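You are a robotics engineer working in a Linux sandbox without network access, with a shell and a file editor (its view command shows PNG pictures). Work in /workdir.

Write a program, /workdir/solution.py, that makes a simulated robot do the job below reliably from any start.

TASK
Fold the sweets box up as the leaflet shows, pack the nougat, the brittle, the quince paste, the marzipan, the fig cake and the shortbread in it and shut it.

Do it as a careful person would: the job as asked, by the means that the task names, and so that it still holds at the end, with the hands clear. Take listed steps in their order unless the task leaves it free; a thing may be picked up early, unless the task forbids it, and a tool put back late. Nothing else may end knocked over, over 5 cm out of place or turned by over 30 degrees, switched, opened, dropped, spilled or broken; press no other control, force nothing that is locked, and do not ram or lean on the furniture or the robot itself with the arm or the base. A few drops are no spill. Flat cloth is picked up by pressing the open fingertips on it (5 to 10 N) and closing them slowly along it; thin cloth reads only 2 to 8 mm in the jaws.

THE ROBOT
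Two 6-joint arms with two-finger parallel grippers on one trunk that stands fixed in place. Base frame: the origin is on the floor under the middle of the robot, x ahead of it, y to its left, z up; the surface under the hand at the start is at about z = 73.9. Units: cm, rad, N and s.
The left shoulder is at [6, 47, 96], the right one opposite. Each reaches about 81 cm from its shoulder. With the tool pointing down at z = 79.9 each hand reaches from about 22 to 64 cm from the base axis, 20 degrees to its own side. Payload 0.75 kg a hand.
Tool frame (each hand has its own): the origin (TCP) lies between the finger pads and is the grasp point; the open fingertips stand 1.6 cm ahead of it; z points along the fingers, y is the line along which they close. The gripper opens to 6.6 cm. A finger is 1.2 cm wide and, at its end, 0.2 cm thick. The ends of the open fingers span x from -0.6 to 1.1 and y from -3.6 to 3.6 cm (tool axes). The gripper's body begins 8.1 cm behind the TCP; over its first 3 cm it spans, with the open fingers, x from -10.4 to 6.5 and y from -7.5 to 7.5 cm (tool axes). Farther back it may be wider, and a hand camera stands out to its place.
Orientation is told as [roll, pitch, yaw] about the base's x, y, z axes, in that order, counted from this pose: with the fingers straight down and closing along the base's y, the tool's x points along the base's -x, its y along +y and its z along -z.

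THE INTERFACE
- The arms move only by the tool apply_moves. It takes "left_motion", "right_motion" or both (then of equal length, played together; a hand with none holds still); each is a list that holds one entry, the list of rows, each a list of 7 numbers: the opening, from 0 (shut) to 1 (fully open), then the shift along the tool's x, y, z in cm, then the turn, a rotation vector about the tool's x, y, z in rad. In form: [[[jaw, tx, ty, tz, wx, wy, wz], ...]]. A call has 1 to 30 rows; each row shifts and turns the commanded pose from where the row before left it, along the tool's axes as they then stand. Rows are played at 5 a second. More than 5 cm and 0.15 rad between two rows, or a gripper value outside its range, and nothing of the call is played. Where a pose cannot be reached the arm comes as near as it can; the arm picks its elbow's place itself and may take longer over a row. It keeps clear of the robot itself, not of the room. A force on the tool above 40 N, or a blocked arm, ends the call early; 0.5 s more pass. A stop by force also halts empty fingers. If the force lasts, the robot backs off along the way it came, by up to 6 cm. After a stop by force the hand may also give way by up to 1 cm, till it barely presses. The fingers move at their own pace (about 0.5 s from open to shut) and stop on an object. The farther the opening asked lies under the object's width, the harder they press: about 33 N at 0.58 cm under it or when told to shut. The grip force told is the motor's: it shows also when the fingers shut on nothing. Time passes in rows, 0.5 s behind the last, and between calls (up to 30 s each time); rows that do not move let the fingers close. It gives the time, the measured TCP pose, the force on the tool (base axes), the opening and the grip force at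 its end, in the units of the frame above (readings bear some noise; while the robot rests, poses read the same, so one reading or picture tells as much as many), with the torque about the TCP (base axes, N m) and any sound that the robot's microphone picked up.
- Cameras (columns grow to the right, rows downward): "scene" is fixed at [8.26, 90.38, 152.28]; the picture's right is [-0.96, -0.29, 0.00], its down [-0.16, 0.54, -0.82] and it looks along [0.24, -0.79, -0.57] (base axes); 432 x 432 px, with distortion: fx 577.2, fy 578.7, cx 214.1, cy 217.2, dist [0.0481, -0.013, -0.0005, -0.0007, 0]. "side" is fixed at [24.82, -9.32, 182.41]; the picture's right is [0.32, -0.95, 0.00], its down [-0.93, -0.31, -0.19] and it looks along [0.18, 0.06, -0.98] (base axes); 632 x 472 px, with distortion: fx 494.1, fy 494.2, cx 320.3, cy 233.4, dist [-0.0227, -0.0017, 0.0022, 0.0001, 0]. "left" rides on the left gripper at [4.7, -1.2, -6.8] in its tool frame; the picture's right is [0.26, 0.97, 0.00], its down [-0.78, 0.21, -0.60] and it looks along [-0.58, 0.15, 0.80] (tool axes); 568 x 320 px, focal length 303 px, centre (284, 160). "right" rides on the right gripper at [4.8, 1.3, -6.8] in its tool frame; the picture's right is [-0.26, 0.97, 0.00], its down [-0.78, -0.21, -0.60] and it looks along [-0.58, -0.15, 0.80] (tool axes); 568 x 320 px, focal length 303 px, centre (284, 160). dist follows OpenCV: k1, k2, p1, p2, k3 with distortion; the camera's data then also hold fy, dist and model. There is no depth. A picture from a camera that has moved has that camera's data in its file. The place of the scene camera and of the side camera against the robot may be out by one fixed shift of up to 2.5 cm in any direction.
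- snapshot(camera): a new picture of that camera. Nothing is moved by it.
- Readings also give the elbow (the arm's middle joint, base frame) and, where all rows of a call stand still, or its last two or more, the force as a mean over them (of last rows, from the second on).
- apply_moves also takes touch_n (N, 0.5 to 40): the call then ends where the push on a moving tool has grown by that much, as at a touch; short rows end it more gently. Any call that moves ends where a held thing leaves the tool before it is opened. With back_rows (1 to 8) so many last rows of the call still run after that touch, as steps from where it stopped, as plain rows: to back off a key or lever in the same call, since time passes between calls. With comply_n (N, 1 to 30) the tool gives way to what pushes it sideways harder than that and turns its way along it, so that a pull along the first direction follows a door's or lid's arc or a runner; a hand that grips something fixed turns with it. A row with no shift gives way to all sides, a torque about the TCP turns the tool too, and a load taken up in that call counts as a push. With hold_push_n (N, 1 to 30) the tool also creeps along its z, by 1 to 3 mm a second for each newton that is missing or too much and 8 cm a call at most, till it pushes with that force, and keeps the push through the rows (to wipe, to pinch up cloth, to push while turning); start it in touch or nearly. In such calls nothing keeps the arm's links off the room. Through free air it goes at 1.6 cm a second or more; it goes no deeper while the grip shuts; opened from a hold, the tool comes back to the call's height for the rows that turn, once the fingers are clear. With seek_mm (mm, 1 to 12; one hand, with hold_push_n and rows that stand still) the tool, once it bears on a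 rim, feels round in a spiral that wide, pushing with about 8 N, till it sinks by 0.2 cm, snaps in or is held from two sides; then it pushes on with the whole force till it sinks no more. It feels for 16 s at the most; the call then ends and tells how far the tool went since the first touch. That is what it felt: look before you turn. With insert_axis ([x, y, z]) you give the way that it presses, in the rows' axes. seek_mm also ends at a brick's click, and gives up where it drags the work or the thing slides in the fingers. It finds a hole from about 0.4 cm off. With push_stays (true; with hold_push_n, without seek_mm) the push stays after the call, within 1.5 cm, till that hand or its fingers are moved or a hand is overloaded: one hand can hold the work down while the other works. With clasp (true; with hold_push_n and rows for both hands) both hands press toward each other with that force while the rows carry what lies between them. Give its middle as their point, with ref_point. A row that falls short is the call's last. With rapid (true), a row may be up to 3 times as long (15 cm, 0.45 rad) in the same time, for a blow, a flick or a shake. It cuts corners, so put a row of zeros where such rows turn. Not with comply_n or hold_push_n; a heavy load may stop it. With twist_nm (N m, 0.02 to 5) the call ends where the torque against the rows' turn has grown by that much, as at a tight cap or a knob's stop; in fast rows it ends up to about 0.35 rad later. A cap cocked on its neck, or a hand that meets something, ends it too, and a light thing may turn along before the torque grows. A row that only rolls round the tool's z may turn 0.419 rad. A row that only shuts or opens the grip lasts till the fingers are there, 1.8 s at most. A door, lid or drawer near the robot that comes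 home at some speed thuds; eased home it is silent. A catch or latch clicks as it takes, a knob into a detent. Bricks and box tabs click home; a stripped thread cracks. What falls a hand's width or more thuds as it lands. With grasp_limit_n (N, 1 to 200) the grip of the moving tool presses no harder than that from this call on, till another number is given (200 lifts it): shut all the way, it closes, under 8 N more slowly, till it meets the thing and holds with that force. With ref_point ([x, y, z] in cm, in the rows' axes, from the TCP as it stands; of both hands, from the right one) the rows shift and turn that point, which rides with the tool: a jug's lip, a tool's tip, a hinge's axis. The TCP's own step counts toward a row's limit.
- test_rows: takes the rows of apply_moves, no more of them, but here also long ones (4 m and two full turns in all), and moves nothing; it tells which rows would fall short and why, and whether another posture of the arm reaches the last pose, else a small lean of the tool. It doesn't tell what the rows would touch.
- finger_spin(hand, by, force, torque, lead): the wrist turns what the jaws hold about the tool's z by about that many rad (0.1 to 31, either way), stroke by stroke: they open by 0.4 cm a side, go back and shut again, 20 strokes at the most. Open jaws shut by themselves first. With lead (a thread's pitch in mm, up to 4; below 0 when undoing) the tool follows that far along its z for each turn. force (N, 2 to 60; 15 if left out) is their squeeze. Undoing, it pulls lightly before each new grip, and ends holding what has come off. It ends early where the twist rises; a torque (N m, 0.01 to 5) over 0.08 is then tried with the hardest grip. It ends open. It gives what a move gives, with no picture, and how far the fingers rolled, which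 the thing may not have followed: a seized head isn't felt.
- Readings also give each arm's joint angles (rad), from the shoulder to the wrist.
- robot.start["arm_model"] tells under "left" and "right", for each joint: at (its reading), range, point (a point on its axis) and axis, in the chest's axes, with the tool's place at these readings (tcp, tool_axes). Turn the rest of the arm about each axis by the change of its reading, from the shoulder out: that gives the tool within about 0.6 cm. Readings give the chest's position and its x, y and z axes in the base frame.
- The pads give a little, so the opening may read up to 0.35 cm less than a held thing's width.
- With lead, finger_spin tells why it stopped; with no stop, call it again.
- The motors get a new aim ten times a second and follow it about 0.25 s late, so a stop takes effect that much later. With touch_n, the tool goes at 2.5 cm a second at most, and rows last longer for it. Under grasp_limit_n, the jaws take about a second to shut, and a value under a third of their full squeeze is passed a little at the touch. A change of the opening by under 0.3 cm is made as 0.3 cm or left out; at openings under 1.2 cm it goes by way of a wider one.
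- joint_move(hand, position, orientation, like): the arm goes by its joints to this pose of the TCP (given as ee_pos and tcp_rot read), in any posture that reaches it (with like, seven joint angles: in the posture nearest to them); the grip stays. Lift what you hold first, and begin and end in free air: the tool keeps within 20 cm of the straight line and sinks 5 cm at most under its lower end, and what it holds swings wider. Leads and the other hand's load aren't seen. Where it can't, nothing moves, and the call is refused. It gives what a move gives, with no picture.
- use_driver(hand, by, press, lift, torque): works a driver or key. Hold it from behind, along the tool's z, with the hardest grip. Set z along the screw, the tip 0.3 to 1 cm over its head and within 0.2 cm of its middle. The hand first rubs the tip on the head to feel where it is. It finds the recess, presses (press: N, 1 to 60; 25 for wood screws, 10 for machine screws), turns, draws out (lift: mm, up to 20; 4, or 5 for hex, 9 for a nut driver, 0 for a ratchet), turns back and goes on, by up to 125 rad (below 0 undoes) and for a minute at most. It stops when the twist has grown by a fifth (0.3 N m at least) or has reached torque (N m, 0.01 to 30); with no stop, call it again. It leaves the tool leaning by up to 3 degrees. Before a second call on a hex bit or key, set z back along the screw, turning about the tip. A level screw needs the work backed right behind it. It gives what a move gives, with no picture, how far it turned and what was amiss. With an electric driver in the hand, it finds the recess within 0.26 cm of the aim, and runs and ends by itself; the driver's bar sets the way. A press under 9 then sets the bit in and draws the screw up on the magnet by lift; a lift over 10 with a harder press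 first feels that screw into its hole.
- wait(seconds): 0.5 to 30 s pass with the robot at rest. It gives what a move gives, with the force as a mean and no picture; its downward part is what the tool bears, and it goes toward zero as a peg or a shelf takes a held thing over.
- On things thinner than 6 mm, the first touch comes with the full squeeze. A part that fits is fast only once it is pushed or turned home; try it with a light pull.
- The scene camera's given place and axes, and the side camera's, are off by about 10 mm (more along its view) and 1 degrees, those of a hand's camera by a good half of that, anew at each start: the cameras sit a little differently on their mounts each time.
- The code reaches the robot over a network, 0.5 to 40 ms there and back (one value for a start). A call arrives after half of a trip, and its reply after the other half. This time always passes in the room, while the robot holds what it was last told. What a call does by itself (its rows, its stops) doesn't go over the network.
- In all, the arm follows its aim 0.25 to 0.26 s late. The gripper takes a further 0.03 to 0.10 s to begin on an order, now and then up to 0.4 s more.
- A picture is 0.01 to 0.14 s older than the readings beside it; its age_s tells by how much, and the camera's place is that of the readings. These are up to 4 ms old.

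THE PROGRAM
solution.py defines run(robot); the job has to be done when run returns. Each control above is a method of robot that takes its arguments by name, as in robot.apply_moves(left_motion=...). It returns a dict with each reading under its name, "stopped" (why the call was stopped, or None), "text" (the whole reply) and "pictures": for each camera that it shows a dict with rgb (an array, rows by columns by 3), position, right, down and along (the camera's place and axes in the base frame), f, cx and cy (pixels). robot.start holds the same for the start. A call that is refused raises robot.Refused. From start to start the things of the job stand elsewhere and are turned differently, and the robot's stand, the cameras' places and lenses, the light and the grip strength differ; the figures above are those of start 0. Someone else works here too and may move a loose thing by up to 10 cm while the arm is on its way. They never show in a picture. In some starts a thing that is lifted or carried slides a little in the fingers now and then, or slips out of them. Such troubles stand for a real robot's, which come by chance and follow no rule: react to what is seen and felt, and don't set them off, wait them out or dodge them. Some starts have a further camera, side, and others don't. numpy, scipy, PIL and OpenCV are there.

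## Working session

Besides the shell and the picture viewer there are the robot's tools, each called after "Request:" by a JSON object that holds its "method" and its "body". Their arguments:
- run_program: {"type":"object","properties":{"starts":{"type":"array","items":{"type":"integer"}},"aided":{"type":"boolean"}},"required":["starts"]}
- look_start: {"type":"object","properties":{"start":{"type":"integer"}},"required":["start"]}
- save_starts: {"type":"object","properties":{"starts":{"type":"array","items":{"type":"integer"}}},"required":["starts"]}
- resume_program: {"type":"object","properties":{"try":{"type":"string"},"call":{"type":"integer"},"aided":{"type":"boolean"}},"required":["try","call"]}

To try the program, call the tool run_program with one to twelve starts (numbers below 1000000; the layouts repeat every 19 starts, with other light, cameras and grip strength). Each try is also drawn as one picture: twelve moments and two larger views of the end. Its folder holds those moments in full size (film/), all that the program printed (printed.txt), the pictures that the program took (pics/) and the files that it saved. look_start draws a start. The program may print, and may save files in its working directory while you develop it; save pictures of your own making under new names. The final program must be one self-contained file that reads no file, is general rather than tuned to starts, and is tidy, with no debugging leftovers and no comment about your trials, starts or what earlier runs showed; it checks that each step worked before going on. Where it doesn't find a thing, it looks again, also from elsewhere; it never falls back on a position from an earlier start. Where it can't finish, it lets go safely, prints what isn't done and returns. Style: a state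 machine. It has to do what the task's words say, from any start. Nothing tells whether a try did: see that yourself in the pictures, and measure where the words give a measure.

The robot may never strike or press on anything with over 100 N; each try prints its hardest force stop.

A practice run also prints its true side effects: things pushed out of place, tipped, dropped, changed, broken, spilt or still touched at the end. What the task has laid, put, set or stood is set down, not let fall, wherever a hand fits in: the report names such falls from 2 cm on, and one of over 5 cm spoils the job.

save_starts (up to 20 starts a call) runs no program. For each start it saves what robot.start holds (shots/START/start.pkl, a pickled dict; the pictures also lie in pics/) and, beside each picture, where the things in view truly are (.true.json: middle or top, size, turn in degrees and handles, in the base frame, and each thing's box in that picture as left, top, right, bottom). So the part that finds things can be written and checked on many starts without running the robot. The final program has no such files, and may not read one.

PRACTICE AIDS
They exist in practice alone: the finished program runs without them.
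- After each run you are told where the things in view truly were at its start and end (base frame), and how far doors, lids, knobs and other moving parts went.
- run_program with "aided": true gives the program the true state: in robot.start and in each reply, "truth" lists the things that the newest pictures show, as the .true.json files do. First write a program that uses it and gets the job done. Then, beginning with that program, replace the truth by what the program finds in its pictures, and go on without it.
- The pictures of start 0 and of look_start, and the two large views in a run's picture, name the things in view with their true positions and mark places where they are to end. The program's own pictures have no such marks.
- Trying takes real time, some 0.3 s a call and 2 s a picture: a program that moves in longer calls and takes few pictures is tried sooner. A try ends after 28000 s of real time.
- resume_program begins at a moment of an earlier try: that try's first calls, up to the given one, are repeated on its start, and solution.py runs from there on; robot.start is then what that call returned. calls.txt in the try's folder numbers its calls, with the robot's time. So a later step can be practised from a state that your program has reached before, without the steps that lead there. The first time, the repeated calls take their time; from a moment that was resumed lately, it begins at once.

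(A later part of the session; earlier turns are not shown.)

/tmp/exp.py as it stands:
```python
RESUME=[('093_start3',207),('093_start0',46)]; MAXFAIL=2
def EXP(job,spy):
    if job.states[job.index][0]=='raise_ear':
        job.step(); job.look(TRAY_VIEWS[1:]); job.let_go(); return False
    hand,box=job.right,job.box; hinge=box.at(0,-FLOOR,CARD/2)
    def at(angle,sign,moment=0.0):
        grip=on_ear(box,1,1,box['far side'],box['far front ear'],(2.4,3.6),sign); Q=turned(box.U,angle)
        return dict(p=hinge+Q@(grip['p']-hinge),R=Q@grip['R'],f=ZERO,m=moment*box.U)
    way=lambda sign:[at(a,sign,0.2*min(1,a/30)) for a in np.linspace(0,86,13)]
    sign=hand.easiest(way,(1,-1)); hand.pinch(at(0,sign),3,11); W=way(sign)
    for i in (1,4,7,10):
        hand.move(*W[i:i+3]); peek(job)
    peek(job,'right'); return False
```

```bash
cd /workdir; ls; cat dev/stage.sh; cat dev/build.sh; wc -l src/*.py
```

```text
__pycache__
dev
pics
runs
shots
solution.py
src
start0
view
#!/bin/bash
# usage: dev/stage.sh "RESUME=('091_start3',120); STOP=('curl',); MAXFAIL=2"
cd /workdir; dev/build.sh && (cat dev/final.py dev/harness.py; echo "$1") > solution.py && python3 -m py_compile solution.py
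#!/bin/bash
cd /workdir; cat src/[a-z]_*.py > dev/final.py; python3 -m py_compile dev/final.py
  387 src/a_motion.py
  469 src/b_vision.py
  104 src/c_grips.py
  862 src/d_job.py
 1822 total
```

```bash
cd /workdir; dev/stage.sh "MAXFAIL=99"; cat dev/harness.py | head -80; tail -3 solution.py; cd dev; timeout 500 python3 dry.py 16 2>&1 | tail -5
```

```text
# ---- development harness (not part of the final program)
import pickle, time, os, traceback
RESUME = None
STOP = None
np.set_printoptions(precision=2, suppress=True, linewidth=220, legacy='1.25')
def dbg(*a):
    with open('dbg.txt', 'a') as f: f.write(' '.join(map(str, a)) + '\n')
TRUE = {'near': 'right', 'far': 'left'}
def true_name(k):
    w = k.split(); n = ' '.join(TRUE.get(x, x) for x in w)
    return 'lid flap' if k == 'flap' else n.replace('wing', 'lid wing')
def short(k): return ''.join(w[0] for w in k.split())
class Spy:
    def __init__(s, robot, start): s.r, s.start, s.Refused, s.n, s.job, s.truth, s.pics = robot, start, robot.Refused, 0, None, {}, 0
    def __getattr__(s, control):
        def call(**k):
            s.n += 1
            try: r = getattr(s.r, control)(**k)
            except s.Refused as e: s.n -= 1; dbg('-', control, 'REFUSED', e); raise
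            fr = [f.name for f in traceback.extract_stack()[:-1] if f.name not in ('call', 'play', 'move', 'step', 'run', '<module>', '<listcomp>', '<lambda>')][-2:]
            if control == 'snapshot':
                s.truth = {t['name'].replace('sweets box ', ''): t for t in r.get('truth', [])}; s.pics += 1
                pickle.dump(dict(cam=k['camera'], pic=r['pictures'][k['camera']], read={a: b for a, b in r.items() if a not in ('pictures', 'text', 'truth')}, truth=s.truth), open(f'snaps/{s.n}.pkl', 'wb'))
            elif s.job:
                s.job.rig.reply.update(r); out = []
                for h in (s.job.left, s.job.right):
                    if h.name + '_motion' in k or k.get('hand') == h.name:
                        p, R = h.pose(); e = '' if 'hand' in k else f'e{(p - h.p).round(1)}'
                        out.append(f"{h.name[0]}{s.job.box.local(p).round(1)}{e} F{h.force().round().astype(int)} j{h.opening()} g{h.reading('finger_force')}" + (f" T{h.reading('torque')}" if TORQUE else ''))
                dbg(s.n, f"{r['time_s']:.0f}s", '.'.join(fr), *out, r['stopped'] or '', *[l for l in r['text'].splitlines() if not l.startswith(('left_', 'right_', 'time_s', 'chest', 'left joints', 'right joints', 'stops so far'))])
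            return r
        return call
def true_state(T):
    b = T.get('sweets box'); out = f"{b['centre'][:2]} {(b['yaw']) % 360 - 180:.1f} t{b.get('tilt')}" if b else ''
    return out + ' ' + ' '.join(f"{short(k)}={T[true_name(k)]['now']:.0f}" for k in BOX_KEYS[3:] if abs(T.get(true_name(k), {}).get('now', 0)) > 1)
HAND = ('offsets', 'bias', 'jaw', 'q', 'sent', 'slack', 'f', 'm', 'p', 'R')
def run(robot):
    os.makedirs('snaps', exist_ok=True); os.makedirs('states', exist_ok=True); t0 = time.time()
    saved = RESUME and min([dict(pickle.load(open('/workdir/runs/%s/states/%d.pkl' % r, 'rb')), call=r[1]) for r in RESUME],
                           key=lambda d: abs(d['reply']['time_s'] - robot.start['time_s']) + norm(vec(*d['reply']['right_ee_pos']) - robot.start['right_ee_pos']))
    spy = Spy(robot, dict(robot.start, **({**saved['reply'], 'arm_model': saved['model']} if saved else {})))
    job = spy.job = Job(spy)
    if saved:
        spy.n = saved['call']; job.box = Box(**saved['box']); job.index, job.failures, job.held_down, job.rig.heard = saved['rest']
        job.index = job.states.index(saved['state']) if saved['state'] in job.states else job.index
        job.sweets = {k: Sighting(*v) for k, v in saved['sweets'].items()}
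        for h in (job.left, job.right):
            vars(h).update(saved[h.name]); c = job.cameras[h.name] = Camera.__new__(Camera); vars(c).update(saved['cam' + h.name], hand=h)
        if saved['state'][0] != 'pack': job.view = True
    edges = BoxFit.by_edges
    def by_edges(fit, *a):
        edges(fit, *a)
        if fit.keys: dbg(f"   fit {spy.n} q{fit.quality:.2f} n{fit.matched} d{fit.doubt():.1f}", *[f'{short(k)}={v:.1f}' for k, v in fit.values().items()], '| TRUE', true_state(spy.truth))
        return fit
    BoxFit.by_edges = by_edges
    G = Job.step.__globals__; finder, cal = G['find_sweet'], G['calibrate']
    def find(view, sweet, *a):
        f = finder(view, sweet, *a); n = [k for k, v in SWEETS.items() if v is sweet][0]; t = spy.truth.get(n)
        dbg(f'   sweet {spy.n} {n} {f.p.round(1)} {f.yaw:.0f} s{f.score:.2f}', *(['err', (f.p - t['centre'])[:2].round(1), round((f.yaw - t['yaw'] + 90) % 180 - 90), 'tilt', t.get('tilt')] if t else []))
        return f
    def calib(views, box):
        r = cal(views, box); dbg('   calibrated', r, len(views), box.pose, '| TRUE', true_state(spy.truth), *[np.degrees(h.offsets).round(1) for h in (job.left, job.right)]); return r
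    G['find_sweet'], G['calibrate'] = find, calib
    G['print'] = lambda *a: (dbg('!!!', *a), __import__('builtins').print(*[str(x)[:130] for x in a]))
    try:
        while EXP(job, spy) if EXP else True:
            state = job.states[job.index]
            d = dict(model=spy.start['arm_model'], reply={k: v for k, v in job.rig.reply.items() if k not in ('pictures', 'truth')}, box=dict(job.box), state=state,
                     rest=(job.index, job.failures, job.held_down and tuple(job.held_down), job.rig.heard), sweets={k: tuple(v) for k, v in job.sweets.items()})
            for h in (job.left, job.right):
                d[h.name] = {k: getattr(h, k) for k in HAND}
                if h.name in job.cameras: d['cam' + h.name] = {k: v for k, v in vars(job.cameras[h.name]).items() if k != 'hand'}
            pickle.dump(d, open(f'states/{spy.n}.pkl', 'wb'))
            dbg(f"=== {state} call {spy.n} sim {job.rig.reply['time_s']:.0f} real {time.time() - t0:.0f} at {time.strftime('%H:%M:%S')} pics {spy.pics}")
            if STOP and state[:len(STOP)] == STOP or sum(job.failures.values()) >= MAXFAIL or not job.step(): break
    except Exception as e:
        dbg(traceback.format_exc()); print('CRASH', repr(e))
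    finally:
        if need in job.rig.robot.truth: break
    T = job.rig.robot.truth; dbg('   peek', job.rig.robot.n, cam, true_state(T), *[f"{short(k)}:{T[k]['now']}" for k in ('front wall', 'wall top', 'inner wall') if k in T])
MAXFAIL=99
('pack', 'fig cake') 19 s 3 pics 0.2 cpu
('pack', 'shortbread') 21 s 3 pics 0.1 cpu
('shut',) 55 s 2 pics 0.2 cpu
('check',) 9 s 1 pics 0.0 cpu
16 [ 38. -20.  26.] sim 819 calls 499 pics 65
```

```bash
cd /workdir; sed -n 76,120p dev/harness.py; ls -la dev/exp.py; cat dev/exp.py
```

```text
            dbg(f"=== {state} call {spy.n} sim {job.rig.reply['time_s']:.0f} real {time.time() - t0:.0f} at {time.strftime('%H:%M:%S')} pics {spy.pics}")
            if STOP and state[:len(STOP)] == STOP or sum(job.failures.values()) >= MAXFAIL or not job.step(): break
    except Exception as e:
        dbg(traceback.format_exc()); print('CRASH', repr(e))
    finally:
        dbg(f"=== end call {spy.n} sim {job.rig.reply['time_s']:.0f} real {time.time() - t0:.0f} at {time.strftime('%H:%M:%S')}")
MAXFAIL = 99
TORQUE = False
EXP = None
def peek(job, *cams, need='wall top'):
    for cam in cams or ('scene', 'left', 'right'):
        job.rig.robot.snapshot(camera=cam)
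        if need in job.rig.robot.truth: break
    T = job.rig.robot.truth; dbg('   peek', job.rig.robot.n, cam, true_state(T), *[f"{short(k)}:{T[k]['now']}" for k in ('front wall', 'wall top', 'inner wall') if k in T])
-rw-r--r-- 1 agent agent 525 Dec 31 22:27 dev/exp.py
MAXFAIL=7
def wrap(cls,name,before=False):
    f=getattr(cls,name)
    def g(s,*a,**k):
        job=JOB[0]; on=job.states[job.index][0] in('roll_in','click')
        if on and before: peek(job)
        r=f(s,*a,**k)
        if on and not before:
            peek(job); R=job.right.pose()[1]; dbg('   after',name,'right lean',np.degrees(np.arccos(-R[2,2])).round(1))
        return r
    setattr(cls,name,g)
JOB=[]
wrap(Blade,'bear'); wrap(Blade,'press',True); wrap(Job,'fork')
def EXP(job,spy):
    JOB[:]=[job]; return True
```

Request:
{"method": "run_program", "body": {"starts": [1027,1028,1029,1030,1031,1032,1033,1034]}}

```text
start 1027: the program ran to its end; ended at 1036 s after 674 calls; force stops 0; side effects: none; picture: runs/113_start1027/film.png
truly, at the start (base frame, cm): sweets box middle [40.7, -16.8, 74.0], turned 176.0 degrees; nougat middle [41.2, 8.7, 74.8], turned -7.0 degrees; sweets box inside top [40.7, -16.9, 74.2], turned 176.0 degrees; brittle middle [47.4, 31.9, 74.8], turned 30.0 degrees; quince paste middle [52.3, 6.7, 74.8], turned -7.0 degrees; marzipan middle [46.7, 23.5, 74.8], turned -8.0 degrees; fig cake middle [55.4, 15.0, 74.8], turned 10.0 degrees; shortbread middle [59.2, 22.9, 74.8], turned 17.0 degrees; sweets box right front ear middle [29.0, -3.2, 74.0], turned to -0.0 degrees (shut 90.0, open 0.0); sweets box right side middle [28.2, -15.9, 74.0], turned to 0.0 degrees (shut 90.0, open 0.0); sweets box front wall middle [41.6, -4.2, 74.0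], turned to -0.0 degrees (shut 90.0, open 0.0); sweets box wall top middle [41.8, -1.4, 74.0], turned to -0.0 degrees (shut 90.0, open 0.0); sweets box inner wall middle [42.0, 1.3, 74.0], turned to 0.0 degrees (shut 90.0, open 0.0); sweets box right back ear middle [27.3, -28.4, 74.0], turned to 0.0 degrees (shut 90.0, open 0.0); sweets box left front ear middle [54.2, -4.9, 74.0], turned to -0.0 degrees (shut 90.0, open 0.0); sweets box back wall middle [39.9, -29.4, 74.0], turned to -0.0 degrees (shut 90.0, open 0.0)
truly, at the end (base frame, cm): sweets box middle [32.2, -14.5, 74.0], turned -165.0 degrees; nougat middle [27.9, -18.6, 75.1], turned -75.0 degrees; sweets box inside top [32.2, -14.7, 74.2], turned -165.0 degrees; brittle middle [32.5, -17.4, 75.1], turned -72.0 degrees; quince paste middle [37.0, -15.1, 75.1], turned -75.0 degrees; marzipan middle [30.8, -9.3, 75.1], turned -77.0 degrees; fig cake middle [35.4, -8.0, 75.1], turned -75.0 degrees; shortbread middle [25.4, -10.6, 75.1], turned -75.0 degrees; sweets box right back ear middle [27.6, -25.9, 76.5], turned to 91.1 degrees (shut 90.0, open 0.0); sweets box back wall middle [34.8, -24.3, 76.5], turned to 89.2 degrees (shut 90.0, open 0.0); sweets box left back ear middle [41.9, -22.0, 76.5], turned to 91.1 degrees (shut 90.0, open 0.0); sweets box lid middle [32.3, -15.0, 78.6], turned to 92.7 degrees (shut 90.0, open 0.0); sweets box right lid wing middle [23.0, -17.3, 76.7], turned to 92.3 degrees (shut 90.0, open 0.0); sweets box right side middle [22.4, -17.2, 76.5], turned to 89.5 degrees (shut 90.0, open 0.0); sweets box left front ear middle [36.6, -3.1, 76.5], turned to 89.6 degrees (shut 90.0, open 0.0); sweets box wall top middle [29.6, -5.0, 78.9], turned to 92.4 degrees (shut 90.0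, open 0.0)
truly, parts that move: sweets box right front ear turns from 90 (shut) to 0 (open) degrees: -0 at the start, -3.7 to 155.2 on the way, 89.6 at the end; sweets box right side turns from 90 (shut) to 0 (open) degrees: 0 at the start, 0 to 135 on the way, 89.5 at the end; sweets box front wall turns from 90 (shut) to 0 (open) degrees: -0 at the start, -2 to 90.7 on the way, 89.4 at the end; sweets box wall top turns from 90 (shut) to 0 (open) degrees: -0 at the start, -0.2 to 94.6 on the way, 92.4 at the end; sweets box inner wall turns from 90 (shut) to 0 (open) degrees: 0 at the start, 0 to 125.2 on the way, 86.7 at the end; sweets box right back ear turns from 90 (shut) to 0 (open) degrees: 0 at the start, 0 to 162.7 on the way, 91.1 at the end; sweets box left front ear turns from 90 (shut) to 0 (open) degrees: -0 at the start, -1.3 to 151 on the way, 89.6 at the end; sweets box back wall turns from 90 (shut) to 0 (open) degrees: -0 at the start, -3.5 to 90.6 on the way, 89.2 at the end
pack brittle: the brittle is not in its place

start 1028: the program ran to its end; ended at 934 s after 582 calls; force stops 0; side effects: none; picture: runs/113_start1028/film.png
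truly, at the start (base frame, cm): sweets box middle [39.5, -19.9, 74.0], turned -174.0 degrees; nougat middle [30.2, 10.5, 74.8], turned 15.0 degrees; sweets box inside top [39.5, -20.0, 74.2], turned -174.0 degrees; brittle middle [34.2, 23.1, 74.8], turned 34.0 degrees; quince paste middle [40.3, 9.3, 74.8], turned -11.0 degrees; marzipan middle [44.0, 16.3, 74.8], turned 12.0 degrees; fig cake middle [53.1, 7.5, 74.8], turned -15.0 degrees; shortbread middle [53.9, 21.2, 74.8], turned -25.0 degrees; sweets box right front ear middle [25.6, -8.5, 74.0], turned to -0.0 degrees (shut 90.0, open 0.0); sweets box front wall middle [38.1, -7.3, 74.0], turned to -0.0 degrees (shut 90.0, open 0.0); sweets box wall top middle [37.9, -4.5, 74.0], turned to -0.0 degrees (shut 90.0, open 0.0); sweets box inner wall middle [37.6, -1.8, 74.0], turned to 0.0 degrees (shut 90.0, open 0.0); sweets box right side middle [26.9, -21.2, 74.0], turned to 0.0 degrees (shut 90.0, open 0.0); sweets box left front ear middle [50.7, -5.9, 74.0], turned to -0.0 degrees (shut 90.0, open 0.0); sweets box left side middle [52.0, -18.6, 74.0], turned to 0.0 degrees (shut 90.0, open 0.0); sweets box right back ear middle [28.3, -33.7, 74.0], turned to 0.0 degrees (shut 90.0, open 0.0)
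truly, at the end (base frame, cm): sweets box middle [33.1, -14.0, 74.0], turned -165.0 degrees; nougat middle [29.0, -18.8, 75.1], turned -73.0 degrees; brittle middle [33.5, -17.5, 75.1], turned -73.0 degrees; quince paste middle [38.3, -15.0, 75.1], turned -74.0 degrees; marzipan middle [31.5, -8.8, 75.1], turned -74.0 degrees; fig cake middle [36.8, -8.2, 75.1], turned -75.0 degrees; shortbread middle [26.8, -10.6, 75.1], turned -75.0 degrees; sweets box back wall middle [35.8, -23.8, 76.5], turned to 87.6 degrees (shut 90.0, open 0.0); sweets box left back ear middle [42.8, -21.4, 76.5], turned to 91.1 degrees (shut 90.0, open 0.0); sweets box lid middle [33.3, -14.6, 78.9], turned to 92.4 degrees (shut 90.0, open 0.0); sweets box right lid wing middle [23.9, -16.9, 77.0], turned to 91.4 degrees (shut 90.0, open 0.0); sweets box right side middle [23.3, -16.7, 76.5], turned to 89.7 degrees (shut 90.0, open 0.0); sweets box left lid wing middle [42.4, -11.8, 77.0], turned to 96.0 degrees (shut 90.0, open 0.0); sweets box left front ear middle [37.5, -2.5, 76.5], turned to 89.6 degrees (shut 90.0, open 0.0); sweets box wall top middle [30.5, -4.5, 78.9], turned to 94.0 degrees (shut 90.0, open 0.0); sweets box left side middle [42.9, -11.2, 76.5], turned to 89.7 degrees (shut 90.0, open 0.0)
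truly, parts that move: sweets box right front ear turns from 90 (shut) to 0 (open) degrees: -0 at the start, -1.5 to 153.1 on the way, 89.6 at the end; sweets box front wall turns from 90 (shut) to 0 (open) degrees: -0 at the start, -1.6 to 92.4 on the way, 89.4 at the end; sweets box wall top turns from 90 (shut) to 0 (open) degrees: -0 at the start, -0.2 to 94.8 on the way, 94 at the end; sweets box inner wall turns from 90 (shut) to 0 (open) degrees: 0 at the start, 0 to 109.3 on the way, 85.2 at the end; sweets box right side turns from 90 (shut) to 0 (open) degrees: 0 at the start, 0 to 135.4 on the way, 89.7 at the end; sweets box left front ear turns from 90 (shut) to 0 (open) degrees: -0 at the start, -1 to 148.3 on the way, 89.6 at the end; sweets box left side turns from 90 (shut) to 0 (open) degrees: 0 at the start, 0 to 135.1 on the way, 89.7 at the end; sweets box right back ear turns from 90 (shut) to 0 (open) degrees: 0 at the start, -2 to 162.9 on the way, 90.9 at the end

start 1029: the program ran to its end; ended at 917 s after 584 calls; force stops 0; side effects: none; picture: runs/113_start1029/film.png
truly, at the start (base frame, cm): sweets box middle [36.7, -13.3, 74.0], turned 180.0 degrees; nougat middle [32.1, 12.3, 74.8], turned 1.0 degrees; sweets box inside top [36.7, -13.5, 74.2], turned 180.0 degrees; brittle middle [31.9, 22.7, 74.8], turned 2.0 degrees; quince paste middle [42.2, 12.4, 74.8], turned 9.0 degrees; marzipan middle [42.3, 19.7, 74.8], turned 23.0 degrees; fig cake middle [57.0, 9.4, 74.8], turned -31.0 degrees; shortbread middle [53.8, 22.6, 74.8], turned 1.0 degrees; sweets box front wall middle [36.7, -0.7, 74.0], turned to -0.0 degrees (shut 90.0, open 0.0); sweets box wall top middle [36.7, 2.1, 74.0], turned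 to -0.0 degrees (shut 90.0, open 0.0); sweets box inner wall middle [36.7, 4.8, 74.0], turned to 0.0 degrees (shut 90.0, open 0.0); sweets box right front ear middle [24.1, -0.5, 74.0], turned to -0.0 degrees (shut 90.0, open 0.0); sweets box right side middle [24.1, -13.3, 74.0], turned to 0.0 degrees (shut 90.0, open 0.0); sweets box left front ear middle [49.3, -0.6, 74.0], turned to -0.0 degrees (shut 90.0, open 0.0); sweets box left side middle [49.3, -13.3, 74.0], turned to 0.0 degrees (shut 90.0, open 0.0); sweets box back wall middle [36.6, -25.9, 74.0], turned to -0.0 degrees (shut 90.0, open 0.0)
truly, at the end (base frame, cm): sweets box middle [33.5, -14.3, 74.0], turned -164.0 degrees; nougat middle [29.8, -19.0, 75.1], turned -74.0 degrees; sweets box inside top [33.5, -14.5, 74.2], turned -164.0 degrees; brittle middle [34.1, -17.6, 75.1], turned -73.0 degrees; quince paste middle [38.6, -15.3, 75.1], turned -74.0 degrees; marzipan middle [32.1, -9.1, 75.1], turned -74.0 degrees; fig cake middle [37.3, -8.5, 75.1], turned -74.0 degrees; shortbread middle [27.2, -10.8, 75.1], turned -74.0 degrees; sweets box right back ear middle [29.1, -25.8, 76.5], turned to 89.7 degrees (shut 90.0, open 0.0); sweets box back wall middle [36.3, -24.2, 76.5], turned to 87.3 degrees (shut 90.0, open 0.0); sweets box left back ear middle [43.4, -21.7, 76.5], turned to 89.6 degrees (shut 90.0, open 0.0); sweets box lid middle [33.7, -15.0, 79.3], turned to 90.4 degrees (shut 90.0, open 0.0); sweets box right lid wing middle [24.4, -17.3, 77.4], turned to 93.2 degrees (shut 90.0, open 0.0); sweets box right side middle [23.7, -17.2, 76.5], turned to 89.6 degrees (shut 90.0, open 0.0); sweets box left lid wing middle [42.8, -12.0, 77.4], turned to 93.4 degrees (shut 90.0,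 open 0.0); sweets box left front ear middle [37.7, -2.9, 76.5], turned to 89.6 degrees (shut 90.0, open 0.0)
truly, parts that move: sweets box front wall turns from 90 (shut) to 0 (open) degrees: -0 at the start, -2.7 to 90.7 on the way, 89.4 at the end; sweets box wall top turns from 90 (shut) to 0 (open) degrees: -0 at the start, -0.2 to 94.5 on the way, 92.4 at the end; sweets box inner wall turns from 90 (shut) to 0 (open) degrees: 0 at the start, 0 to 127.5 on the way, 86.8 at the end; sweets box right front ear turns from 90 (shut) to 0 (open) degrees: -0 at the start, -1.4 to 152.4 on the way, 89.6 at the end; sweets box right side turns from 90 (shut) to 0 (open) degrees: 0 at the start, 0 to 133.8 on the way, 89.6 at the end; sweets box left front ear turns from 90 (shut) to 0 (open) degrees: -0 at the start, -0.9 to 150.9 on the way, 89.6 at the end; sweets box left side turns from 90 (shut) to 0 (open) degrees: 0 at the start, 0 to 134.8 on the way, 89.5 at the end; sweets box back wall turns from 90 (shut) to 0 (open) degrees: -0 at the start, -3.1 to 90.6 on the way, 87.3 at the end
crease: the right hand cannot reach

start 1030: the program ran to its end; ended at 986 s after 625 calls; force stops 1, the hardest at 42 N; side effects: none; picture: runs/113_start1030/film.png
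truly, at the start (base frame, cm): sweets box middle [40.7, -20.6, 74.0], turned -166.0 degrees; nougat middle [32.5, 5.5, 74.8], turned 17.0 degrees; sweets box inside top [40.8, -20.7, 74.2], turned -166.0 degrees; brittle middle [32.4, 13.0, 74.8], turned 19.0 degrees; quince paste middle [43.6, 7.9, 74.8], turned -1.0 degrees; marzipan middle [42.6, 17.6, 74.8], turned -20.0 degrees; fig cake middle [53.4, 10.0, 74.8], turned -16.0 degrees; shortbread middle [54.5, 17.9, 74.8], turned 5.0 degrees; sweets box inner wall middle [36.3, -3.0, 74.0], turned to 0.0 degrees (shut 90.0, open 0.0); sweets box wall top middle [36.9, -5.6, 74.0], turned to -0.0 degrees (shut 90.0, open 0.0); sweets box front wall middle [37.6, -8.3, 74.0], turned to -0.0 degrees (shut 90.0, open 0.0); sweets box left front ear middle [49.8, -5.1, 74.0], turned to -0.0 degrees (shut 90.0, open 0.0); sweets box right front ear middle [25.4, -11.3, 74.0], turned to -0.0 degrees (shut 90.0, open 0.0); sweets box right side middle [28.5, -23.7, 74.0], turned to 0.0 degrees (shut 90.0, open 0.0); sweets box left side middle [53.0, -17.5, 74.0], turned to 0.0 degrees (shut 90.0, open 0.0); sweets box back wall middle [43.8, -32.8, 74.0], turned to -0.0 degrees (shut 90.0, open 0.0)
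truly, at the end (base frame, cm): sweets box middle [33.0, -13.5, 74.0], turned -164.0 degrees; nougat middle [29.0, -18.7, 75.1], turned -74.0 degrees; brittle middle [33.7, -17.1, 75.1], turned -74.0 degrees; quince paste middle [38.4, -15.2, 75.1], turned -74.0 degrees; marzipan middle [31.9, -9.1, 75.1], turned -74.0 degrees; fig cake middle [36.8, -7.8, 75.1], turned -75.0 degrees; shortbread middle [26.8, -10.5, 75.1], turned -75.0 degrees; sweets box right back ear middle [28.5, -24.9, 76.5], turned to 90.8 degrees (shut 90.0, open 0.0); sweets box back wall middle [35.8, -23.4, 76.5], turned to 87.6 degrees (shut 90.0, open 0.0); sweets box left back ear middle [42.8, -21.0, 76.5], turned to 90.7 degrees (shut 90.0, open 0.0); sweets box lid middle [33.2, -14.2, 78.7], turned to 93.6 degrees (shut 90.0, open 0.0); sweets box right lid wing middle [23.9, -16.5, 76.8], turned to 93.7 degrees (shut 90.0, open 0.0); sweets box right side middle [23.2, -16.3, 76.5], turned to 89.5 degrees (shut 90.0, open 0.0); sweets box left front ear middle [37.3, -2.1, 76.5], turned to 89.6 degrees (shut 90.0, open 0.0); sweets box wall top middle [30.4, -4.0, 78.9], turned to 92.3 degrees (shut 90.0, open 0.0); sweets box left lid wing middle [42.4, -11.3, 76.8], turned to 92.6 degrees (shut 90.0, open 0.0)
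truly, parts that move: sweets box inner wall turns from 90 (shut) to 0 (open) degrees: 0 at the start, 0 to 127.2 on the way, 86.9 at the end; sweets box wall top turns from 90 (shut) to 0 (open) degrees: -0 at the start, -0.2 to 92.5 on the way, 92.3 at the end; sweets box front wall turns from 90 (shut) to 0 (open) degrees: -0 at the start, -1.1 to 90.9 on the way, 89.4 at the end; sweets box left front ear turns from 90 (shut) to 0 (open) degrees: -0 at the start, -2.1 to 154.8 on the way, 89.6 at the end; sweets box right front ear turns from 90 (shut) to 0 (open) degrees: -0 at the start, -1.2 to 153.5 on the way, 89.6 at the end; sweets box right side turns from 90 (shut) to 0 (open) degrees: 0 at the start, 0 to 135.2 on the way, 89.5 at the end; sweets box left side turns from 90 (shut) to 0 (open) degrees: 0 at the start, 0 to 134.8 on the way, 89.5 at the end; sweets box back wall turns from 90 (shut) to 0 (open) degrees: -0 at the start, -2.2 to 90.5 on the way, 87.6 at the end
roll_in: apply_moves ended early: stopped in row 2 (left hand): the force on the tool passed its limit at 42 N (the readings are f

start 1031: the program ran to its end; ended at 204 s after 156 calls; force stops 1, the hardest at 47 N; side effects: sweets box is still touched; picture: runs/113_start1031/film.png
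truly, at the start (base frame, cm): sweets box middle [47.1, -24.2, 74.0], turned 159.0 degrees; nougat middle [37.5, 4.8, 74.8], turned -3.0 degrees; sweets box inside top [47.0, -24.4, 74.2], turned 159.0 degrees; brittle middle [39.5, 14.3, 74.8], turned -22.0 degrees; quince paste middle [49.0, 2.0, 74.8], turned -13.0 degrees; marzipan middle [49.0, 9.7, 74.8], turned -10.0 degrees; fig cake middle [57.2, 6.5, 74.8], turned -11.0 degrees; shortbread middle [57.0, 18.2, 74.8], turned 21.0 degrees; sweets box right side middle [35.3, -19.8, 74.0], turned to 0.0 degrees (shut 90.0, open 0.0); sweets box right front ear middle [39.7, -7.8, 74.0], turned to -0.0 degrees (shut 90.0, open 0.0); sweets box front wall middle [51.5, -12.4, 74.0], turned to -0.0 degrees (shut 90.0, open 0.0); sweets box right back ear middle [30.9, -31.6, 74.0], turned to 0.0 degrees (shut 90.0, open 0.0); sweets box back wall middle [42.7, -36.0, 74.0], turned to -0.0 degrees (shut 90.0, open 0.0); sweets box wall top middle [52.5, -9.8, 74.0], turned to -0.0 degrees (shut 90.0, open 0.0); sweets box inner wall middle [53.4, -7.2, 74.0], turned to 0.0 degrees (shut 90.0, open 0.0); sweets box left side middle [58.9, -28.6, 74.0], turned to 0.0 degrees (shut 90.0, open 0.0)
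truly, at the end (base frame, cm): sweets box middle [22.8, -29.7, 80.9], turned -120.0 degrees; nougat middle [37.4, 4.8, 74.8], turned -3.0 degrees; sweets box inside top [23.0, -29.7, 81.0], turned -120.0 degrees; brittle middle [39.5, 14.3, 74.8], turned -22.0 degrees; quince paste middle [49.0, 2.1, 74.8], turned -12.0 degrees; marzipan middle [49.0, 9.7, 74.8], turned -10.0 degrees; fig cake middle [57.2, 6.5, 74.8], turned -11.0 degrees; shortbread middle [57.0, 18.2, 74.8], turned 21.0 degrees; sweets box right back ear middle [27.9, -45.9, 80.9], turned to -6.3 degrees (shut 90.0, open 0.0); sweets box right lid wing middle [37.9, -52.3, 79.8], turned to 0.0 degrees (shut 90.0, open 0.0); sweets box right side middle [18.5, -39.0, 85.5], turned to 69.8 degrees (shut 90.0, open 0.0); sweets box back wall middle [32.7, -36.3, 77.2], turned to 21.2 degrees (shut 90.0, open 0.0); sweets box lid middle [43.2, -42.3, 77.1], turned to 0.5 degrees (shut 90.0, open 0.0); sweets box lid flap middle [53.3, -48.1, 77.1], turned to 1.2 degrees (shut 90.0, open 0.0); sweets box right front ear middle [8.8, -32.1, 90.1], turned to 0.7 degrees (shut 90.0, open 0.0); sweets box left lid wing middle [49.1, -32.6, 74.5], turned to 1.4 degrees (shut 90.0, open 0.0)
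truly, parts that move: sweets box right side turns from 90 (shut) to 0 (open) degrees: 0 at the start, 0 to 133.5 on the way, 69.8 at the end; sweets box right front ear turns from 90 (shut) to 0 (open) degrees: -0 at the start, -1.3 to 0.7 on the way, 0.7 at the end; sweets box front wall turns from 90 (shut) to 0 (open) degrees: -0 at the start, -2 to 0.8 on the way, 0.2 at the end; sweets box right back ear turns from 90 (shut) to 0 (open) degrees: 0 at the start, -6.3 to 50.8 on the way, -6.3 at the end; sweets box back wall turns from 90 (shut) to 0 (open) degrees: -0 at the start, -23.3 to 51.4 on the way, 21.2 at the end; sweets box wall top turns from 90 (shut) to 0 (open) degrees: -0 at the start, -0.2 to 4 on the way, 0.9 at the end; sweets box inner wall turns from 90 (shut) to 0 (open) degrees: 0 at the start, -0.2 to 4.7 on the way, 1 at the end; sweets box left side turns from 90 (shut) to 0 (open) degrees: 0 at the start, 0 to 7.9 on the way, 1.4 at the end
fold_side near: the right hand does not hold the card
fold_side near: apply_moves ended early: stopped in row 4 (right hand): the force on the tool passed its limit at 47 N (the readin
fold_side near: the box does not look as it should
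fold_side near: the box does not look as it should
Not done: fold_side near, turn_ear near back, turn_ear near front, bring far side, raise_ear far, fold_side far, turn_ear far back, turn_ear

start 1032: the program ran to its end; ended at 963 s after 618 calls; force stops 1, the hardest at 40 N; side effects: none; picture: runs/113_start1032/film.png
truly, at the start (base frame, cm): sweets box middle [41.9, -17.6, 74.0], turned -156.0 degrees; nougat middle [30.5, 10.6, 74.8], turned 7.0 degrees; sweets box inside top [42.0, -17.8, 74.2], turned -156.0 degrees; brittle middle [29.2, 18.5, 74.8], turned -4.0 degrees; quince paste middle [43.4, 8.5, 74.8], turned 7.0 degrees; marzipan middle [44.3, 15.8, 74.8], turned -11.0 degrees; fig cake middle [54.5, 5.9, 74.8], turned -23.0 degrees; shortbread middle [40.0, 26.4, 74.8], turned 36.0 degrees; sweets box inner wall middle [34.5, -1.1, 74.0], turned to 0.0 degrees (shut 90.0, open 0.0); sweets box left front ear middle [48.2, -0.8, 74.0], turned to -0.0 degrees (shut 90.0, open 0.0); sweets box wall top middle [35.6, -3.6, 74.0], turned to -0.0 degrees (shut 90.0, open 0.0); sweets box right front ear middle [25.2, -11.1, 74.0], turned to -0.0 degrees (shut 90.0, open 0.0); sweets box front wall middle [36.8, -6.1, 74.0], turned to -0.0 degrees (shut 90.0, open 0.0); sweets box right side middle [30.4, -22.8, 74.0], turned to 0.0 degrees (shut 90.0, open 0.0); sweets box left side middle [53.5, -12.5, 74.0], turned to 0.0 degrees (shut 90.0, open 0.0); sweets box right back ear middle [35.6, -34.3, 74.0], turned to 0.0 degrees (shut 90.0, open 0.0)
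truly, at the end (base frame, cm): sweets box middle [31.0, -14.5, 74.0], turned -166.0 degrees; nougat middle [27.0, -19.6, 75.1], turned -77.0 degrees; brittle middle [31.8, -18.8, 75.1], turned -76.0 degrees; quince paste middle [36.2, -16.4, 75.1], turned -76.0 degrees; marzipan middle [31.1, -10.0, 75.1], turned -78.0 degrees; fig cake middle [35.0, -9.0, 75.1], turned -78.0 degrees; shortbread middle [24.6, -11.2, 75.1], turned -75.0 degrees; sweets box right back ear middle [26.2, -25.8, 76.5], turned to 91.7 degrees (shut 90.0, open 0.0); sweets box back wall middle [33.5, -24.5, 76.5], turned to 87.7 degrees (shut 90.0, open 0.0); sweets box left back ear middle [40.6, -22.2, 76.5], turned to 91.6 degrees (shut 90.0, open 0.0); sweets box lid middle [31.2, -15.2, 78.9], turned to 92.4 degrees (shut 90.0, open 0.0); sweets box right lid wing middle [21.9, -17.2, 77.0], turned to 95.7 degrees (shut 90.0, open 0.0); sweets box right side middle [21.2, -17.0, 76.5], turned to 89.5 degrees (shut 90.0, open 0.0); sweets box left lid wing middle [40.4, -12.6, 77.0], turned to 92.8 degrees (shut 90.0, open 0.0); sweets box left front ear middle [35.7, -3.2, 76.5], turned to 89.6 degrees (shut 90.0, open 0.0); sweets box left side middle [40.9, -12.1, 76.5], turned to 89.5 degrees (shut 90.0, open 0.0)
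truly, parts that move: sweets box inner wall turns from 90 (shut) to 0 (open) degrees: 0 at the start, 0 to 126.2 on the way, 89 at the end; sweets box left front ear turns from 90 (shut) to 0 (open) degrees: -0 at the start, -2.1 to 154.3 on the way, 89.6 at the end; sweets box wall top turns from 90 (shut) to 0 (open) degrees: -0 at the start, -0.2 to 94.6 on the way, 90.1 at the end; sweets box right front ear turns from 90 (shut) to 0 (open) degrees: -0 at the start, -1.4 to 156.2 on the way, 89.6 at the end; sweets box front wall turns from 90 (shut) to 0 (open) degrees: -0 at the start, -2.4 to 90.6 on the way, 89.4 at the end; sweets box right side turns from 90 (shut) to 0 (open) degrees: 0 at the start, 0 to 89.8 on the way, 89.5 at the end; sweets box left side turns from 90 (shut) to 0 (open) degrees: 0 at the start, 0 to 89.8 on the way, 89.5 at the end; sweets box right back ear turns from 90 (shut) to 0 (open) degrees: 0 at the start, -2.3 to 166.3 on the way, 91.7 at the end
roll_in: apply_moves ended early: stopped in row 2 (right hand): the force on the tool passed its limit at 40 N (the readings are 
pack shortbread: apply_moves ended early: out of reach

start 1033: the program ran to its end; ended at 143 s after 118 calls; force stops 0; side effects: none; picture: runs/113_start1033/film.png
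truly, at the start (base frame, cm): sweets box middle [38.0, -21.1, 74.0], turned 153.0 degrees; nougat middle [29.2, 11.6, 74.8], turned 15.0 degrees; sweets box inside top [37.9, -21.3, 74.2], turned 153.0 degrees; brittle middle [31.5, 23.8, 74.8], turned -13.0 degrees; quince paste middle [40.2, 8.7, 74.8], turned 5.0 degrees; marzipan middle [43.7, 20.5, 74.8], turned -19.0 degrees; fig cake middle [48.7, 9.0, 74.8], turned -25.0 degrees; shortbread middle [56.8, 11.9, 74.8], turned 36.0 degrees; sweets box right side middle [26.8, -15.3, 74.0], turned to 0.0 degrees (shut 90.0, open 0.0); sweets box right front ear middle [32.7, -4.0, 74.0], turned to -0.0 degrees (shut 90.0, open 0.0); sweets box front wall middle [43.8, -9.9, 74.0], turned to -0.0 degrees (shut 90.0, open 0.0); sweets box wall top middle [45.1, -7.5, 74.0], turned to -0.0 degrees (shut 90.0, open 0.0); sweets box right back ear middle [21.0, -26.5, 74.0], turned to 0.0 degrees (shut 90.0, open 0.0); sweets box inner wall middle [46.4, -5.0, 74.0], turned to 0.0 degrees (shut 90.0, open 0.0); sweets box back wall middle [32.2, -32.3, 74.0], turned to -0.0 degrees (shut 90.0, open 0.0); sweets box left side middle [49.2, -27.0, 74.0], turned to 0.0 degrees (shut 90.0, open 0.0)
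truly, at the end (base frame, cm): sweets box middle [41.3, -24.9, 74.1], turned -176.0 degrees; nougat middle [29.2, 11.6, 74.8], turned 15.0 degrees; sweets box inside top [41.3, -25.1, 74.2], turned -176.0 degrees; brittle middle [31.5, 23.8, 74.8], turned -13.0 degrees; quince paste middle [40.2, 8.7, 74.8], turned 5.0 degrees; marzipan middle [43.7, 20.5, 74.8], turned -19.0 degrees; fig cake middle [48.7, 9.0, 74.8], turned -25.0 degrees; shortbread middle [56.8, 11.9, 74.8], turned 36.0 degrees; sweets box right lid wing middle [31.4, -50.7, 74.1], turned to 0.1 degrees (shut 90.0, open 0.0); sweets box right back ear middle [29.5, -37.6, 75.9], turned to 43.2 degrees (shut 90.0, open 0.0); sweets box lid middle [43.0, -49.5, 74.0], turned to 0.0 degrees (shut 90.0, open 0.0); sweets box back wall middle [42.2, -37.5, 74.0], turned to -0.0 degrees (shut 90.0, open 0.0); sweets box lid flap middle [43.8, -61.2, 74.1], turned to 0.1 degrees (shut 90.0, open 0.0); sweets box left lid wing middle [54.6, -49.1, 74.1], turned to 0.1 degrees (shut 90.0, open 0.0); sweets box right side middle [28.7, -25.8, 74.1], turned to 0.3 degrees (shut 90.0, open 0.0); sweets box left back ear middle [54.7, -36.5, 74.1], turned to 0.0 degrees (shut 90.0, open 0.0)
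truly, parts that move: sweets box right side turns from 90 (shut) to 0 (open) degrees: 0 at the start, 0 to 0.3 on the way, 0.3 at the end; sweets box right front ear turns from 90 (shut) to 0 (open) degrees: -0 at the start, -0 to 0.2 on the way, 0.2 at the end; sweets box front wall turns from 90 (shut) to 0 (open) degrees: -0 at the start, -0 to -0 on the way, 0 at the end; sweets box wall top turns from 90 (shut) to 0 (open) degrees: -0 at the start, -0.2 to 0.1 on the way, -0 at the end; sweets box right back ear turns from 90 (shut) to 0 (open) degrees: 0 at the start, 0 to 43.3 on the way, 43.2 at the end; sweets box inner wall turns from 90 (shut) to 0 (open) degrees: 0 at the start, 0 to 0.2 on the way, 0 at the end; sweets box back wall turns from 90 (shut) to 0 (open) degrees: -0 at the start, -0.1 to -0 on the way, -0 at the end; sweets box left side turns from 90 (shut) to 0 (open) degrees: 0 at the start, 0 to 0 on the way, 0 at the end
fold_side near: the right hand cannot reach
fold_side near: the right hand cannot reach
fold_side near: the right hand cannot reach
fold_side near: the right hand cannot reach
Not done: fold_side near, turn_ear near back, turn_ear near front, bring far side, raise_ear far, fold_side far, turn_ear far back, turn_ear

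start 1034: the program ran to its end; ended at 990 s after 634 calls; force stops 0; side effects: none; picture: runs/113_start1034/film.png
truly, at the start (base frame, cm): sweets box middle [37.7, -15.0, 74.0], turned 156.0 degrees; nougat middle [30.6, 12.1, 74.8], turned -17.0 degrees; sweets box inside top [37.6, -15.2, 74.2], turned 156.0 degrees; brittle middle [30.3, 20.0, 74.8], turned 24.0 degrees; quince paste middle [44.3, 13.0, 74.8], turned 7.0 degrees; marzipan middle [41.7, 23.3, 74.8], turned -5.0 degrees; fig cake middle [56.6, 4.9, 74.8], turned 5.0 degrees; shortbread middle [60.6, 12.4, 74.8], turned 24.0 degrees; sweets box right side middle [26.2, -9.9, 74.0], turned to 0.0 degrees (shut 90.0, open 0.0); sweets box front wall middle [42.9, -3.5, 74.0], turned to -0.0 degrees (shut 90.0, open 0.0); sweets box right front ear middle [31.4, 1.8, 74.0], turned to -0.0 degrees (shut 90.0, open 0.0); sweets box wall top middle [44.0, -1.0, 74.0], turned to -0.0 degrees (shut 90.0, open 0.0); sweets box inner wall middle [45.1, 1.5, 74.0], turned to 0.0 degrees (shut 90.0, open 0.0); sweets box back wall middle [32.5, -26.5, 74.0], turned to -0.0 degrees (shut 90.0, open 0.0); sweets box right back ear middle [21.1, -21.4, 74.0], turned to 0.0 degrees (shut 90.0, open 0.0); sweets box left side middle [49.2, -20.2, 74.0], turned to 0.0 degrees (shut 90.0, open 0.0)
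truly, at the end (base frame, cm): sweets box middle [32.5, -14.4, 74.0], turned -164.0 degrees; nougat middle [28.7, -19.2, 75.1], turned -73.0 degrees; brittle middle [33.2, -18.1, 75.1], turned -71.0 degrees; quince paste middle [37.8, -15.7, 75.1], turned -72.0 degrees; marzipan middle [31.9, -9.8, 75.1], turned -76.0 degrees; fig cake middle [36.2, -8.9, 75.1], turned -73.0 degrees; shortbread middle [26.2, -11.6, 75.1], turned 15.0 degrees; sweets box right back ear middle [28.1, -25.9, 76.5], turned to 91.0 degrees (shut 90.0, open 0.0); sweets box back wall middle [35.4, -24.3, 76.5], turned to 87.6 degrees (shut 90.0, open 0.0); sweets box left back ear middle [42.3, -21.7, 76.5], turned to 91.2 degrees (shut 90.0, open 0.0); sweets box lid middle [32.7, -15.1, 78.9], turned to 92.5 degrees (shut 90.0, open 0.0); sweets box right lid wing middle [23.3, -17.5, 77.0], turned to 91.6 degrees (shut 90.0, open 0.0); sweets box right side middle [22.7, -17.3, 76.5], turned to 89.6 degrees (shut 90.0, open 0.0); sweets box left lid wing middle [41.8, -12.1, 77.0], turned to 94.4 degrees (shut 90.0, open 0.0); sweets box left front ear middle [36.7, -2.9, 76.5], turned to 89.6 degrees (shut 90.0, open 0.0); sweets box left side middle [42.3, -11.6, 76.5], turned to 89.6 degrees (shut 90.0, open 0.0)
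truly, parts that move: sweets box right side turns from 90 (shut) to 0 (open) degrees: 0 at the start, 0 to 132.5 on the way, 89.6 at the end; sweets box front wall turns from 90 (shut) to 0 (open) degrees: -0 at the start, -2.2 to 92.7 on the way, 89.4 at the end; sweets box right front ear turns from 90 (shut) to 0 (open) degrees: -0 at the start, -1.4 to 152.8 on the way, 89.6 at the end; sweets box wall top turns from 90 (shut) to 0 (open) degrees: -0 at the start, -0.2 to 95.1 on the way, 93.4 at the end; sweets box inner wall turns from 90 (shut) to 0 (open) degrees: 0 at the start, 0 to 126 on the way, 85.7 at the end; sweets box back wall turns from 90 (shut) to 0 (open) degrees: -0 at the start, -2.7 to 90.6 on the way, 87.6 at the end; sweets box right back ear turns from 90 (shut) to 0 (open) degrees: 0 at the start, -4.7 to 162.2 on the way, 91 at the end; sweets box left side turns from 90 (shut) to 0 (open) degrees: 0 at the start, 0 to 135.4 on the way, 89.6 at the end
pack nougat: apply_moves ended early: out of reach
```

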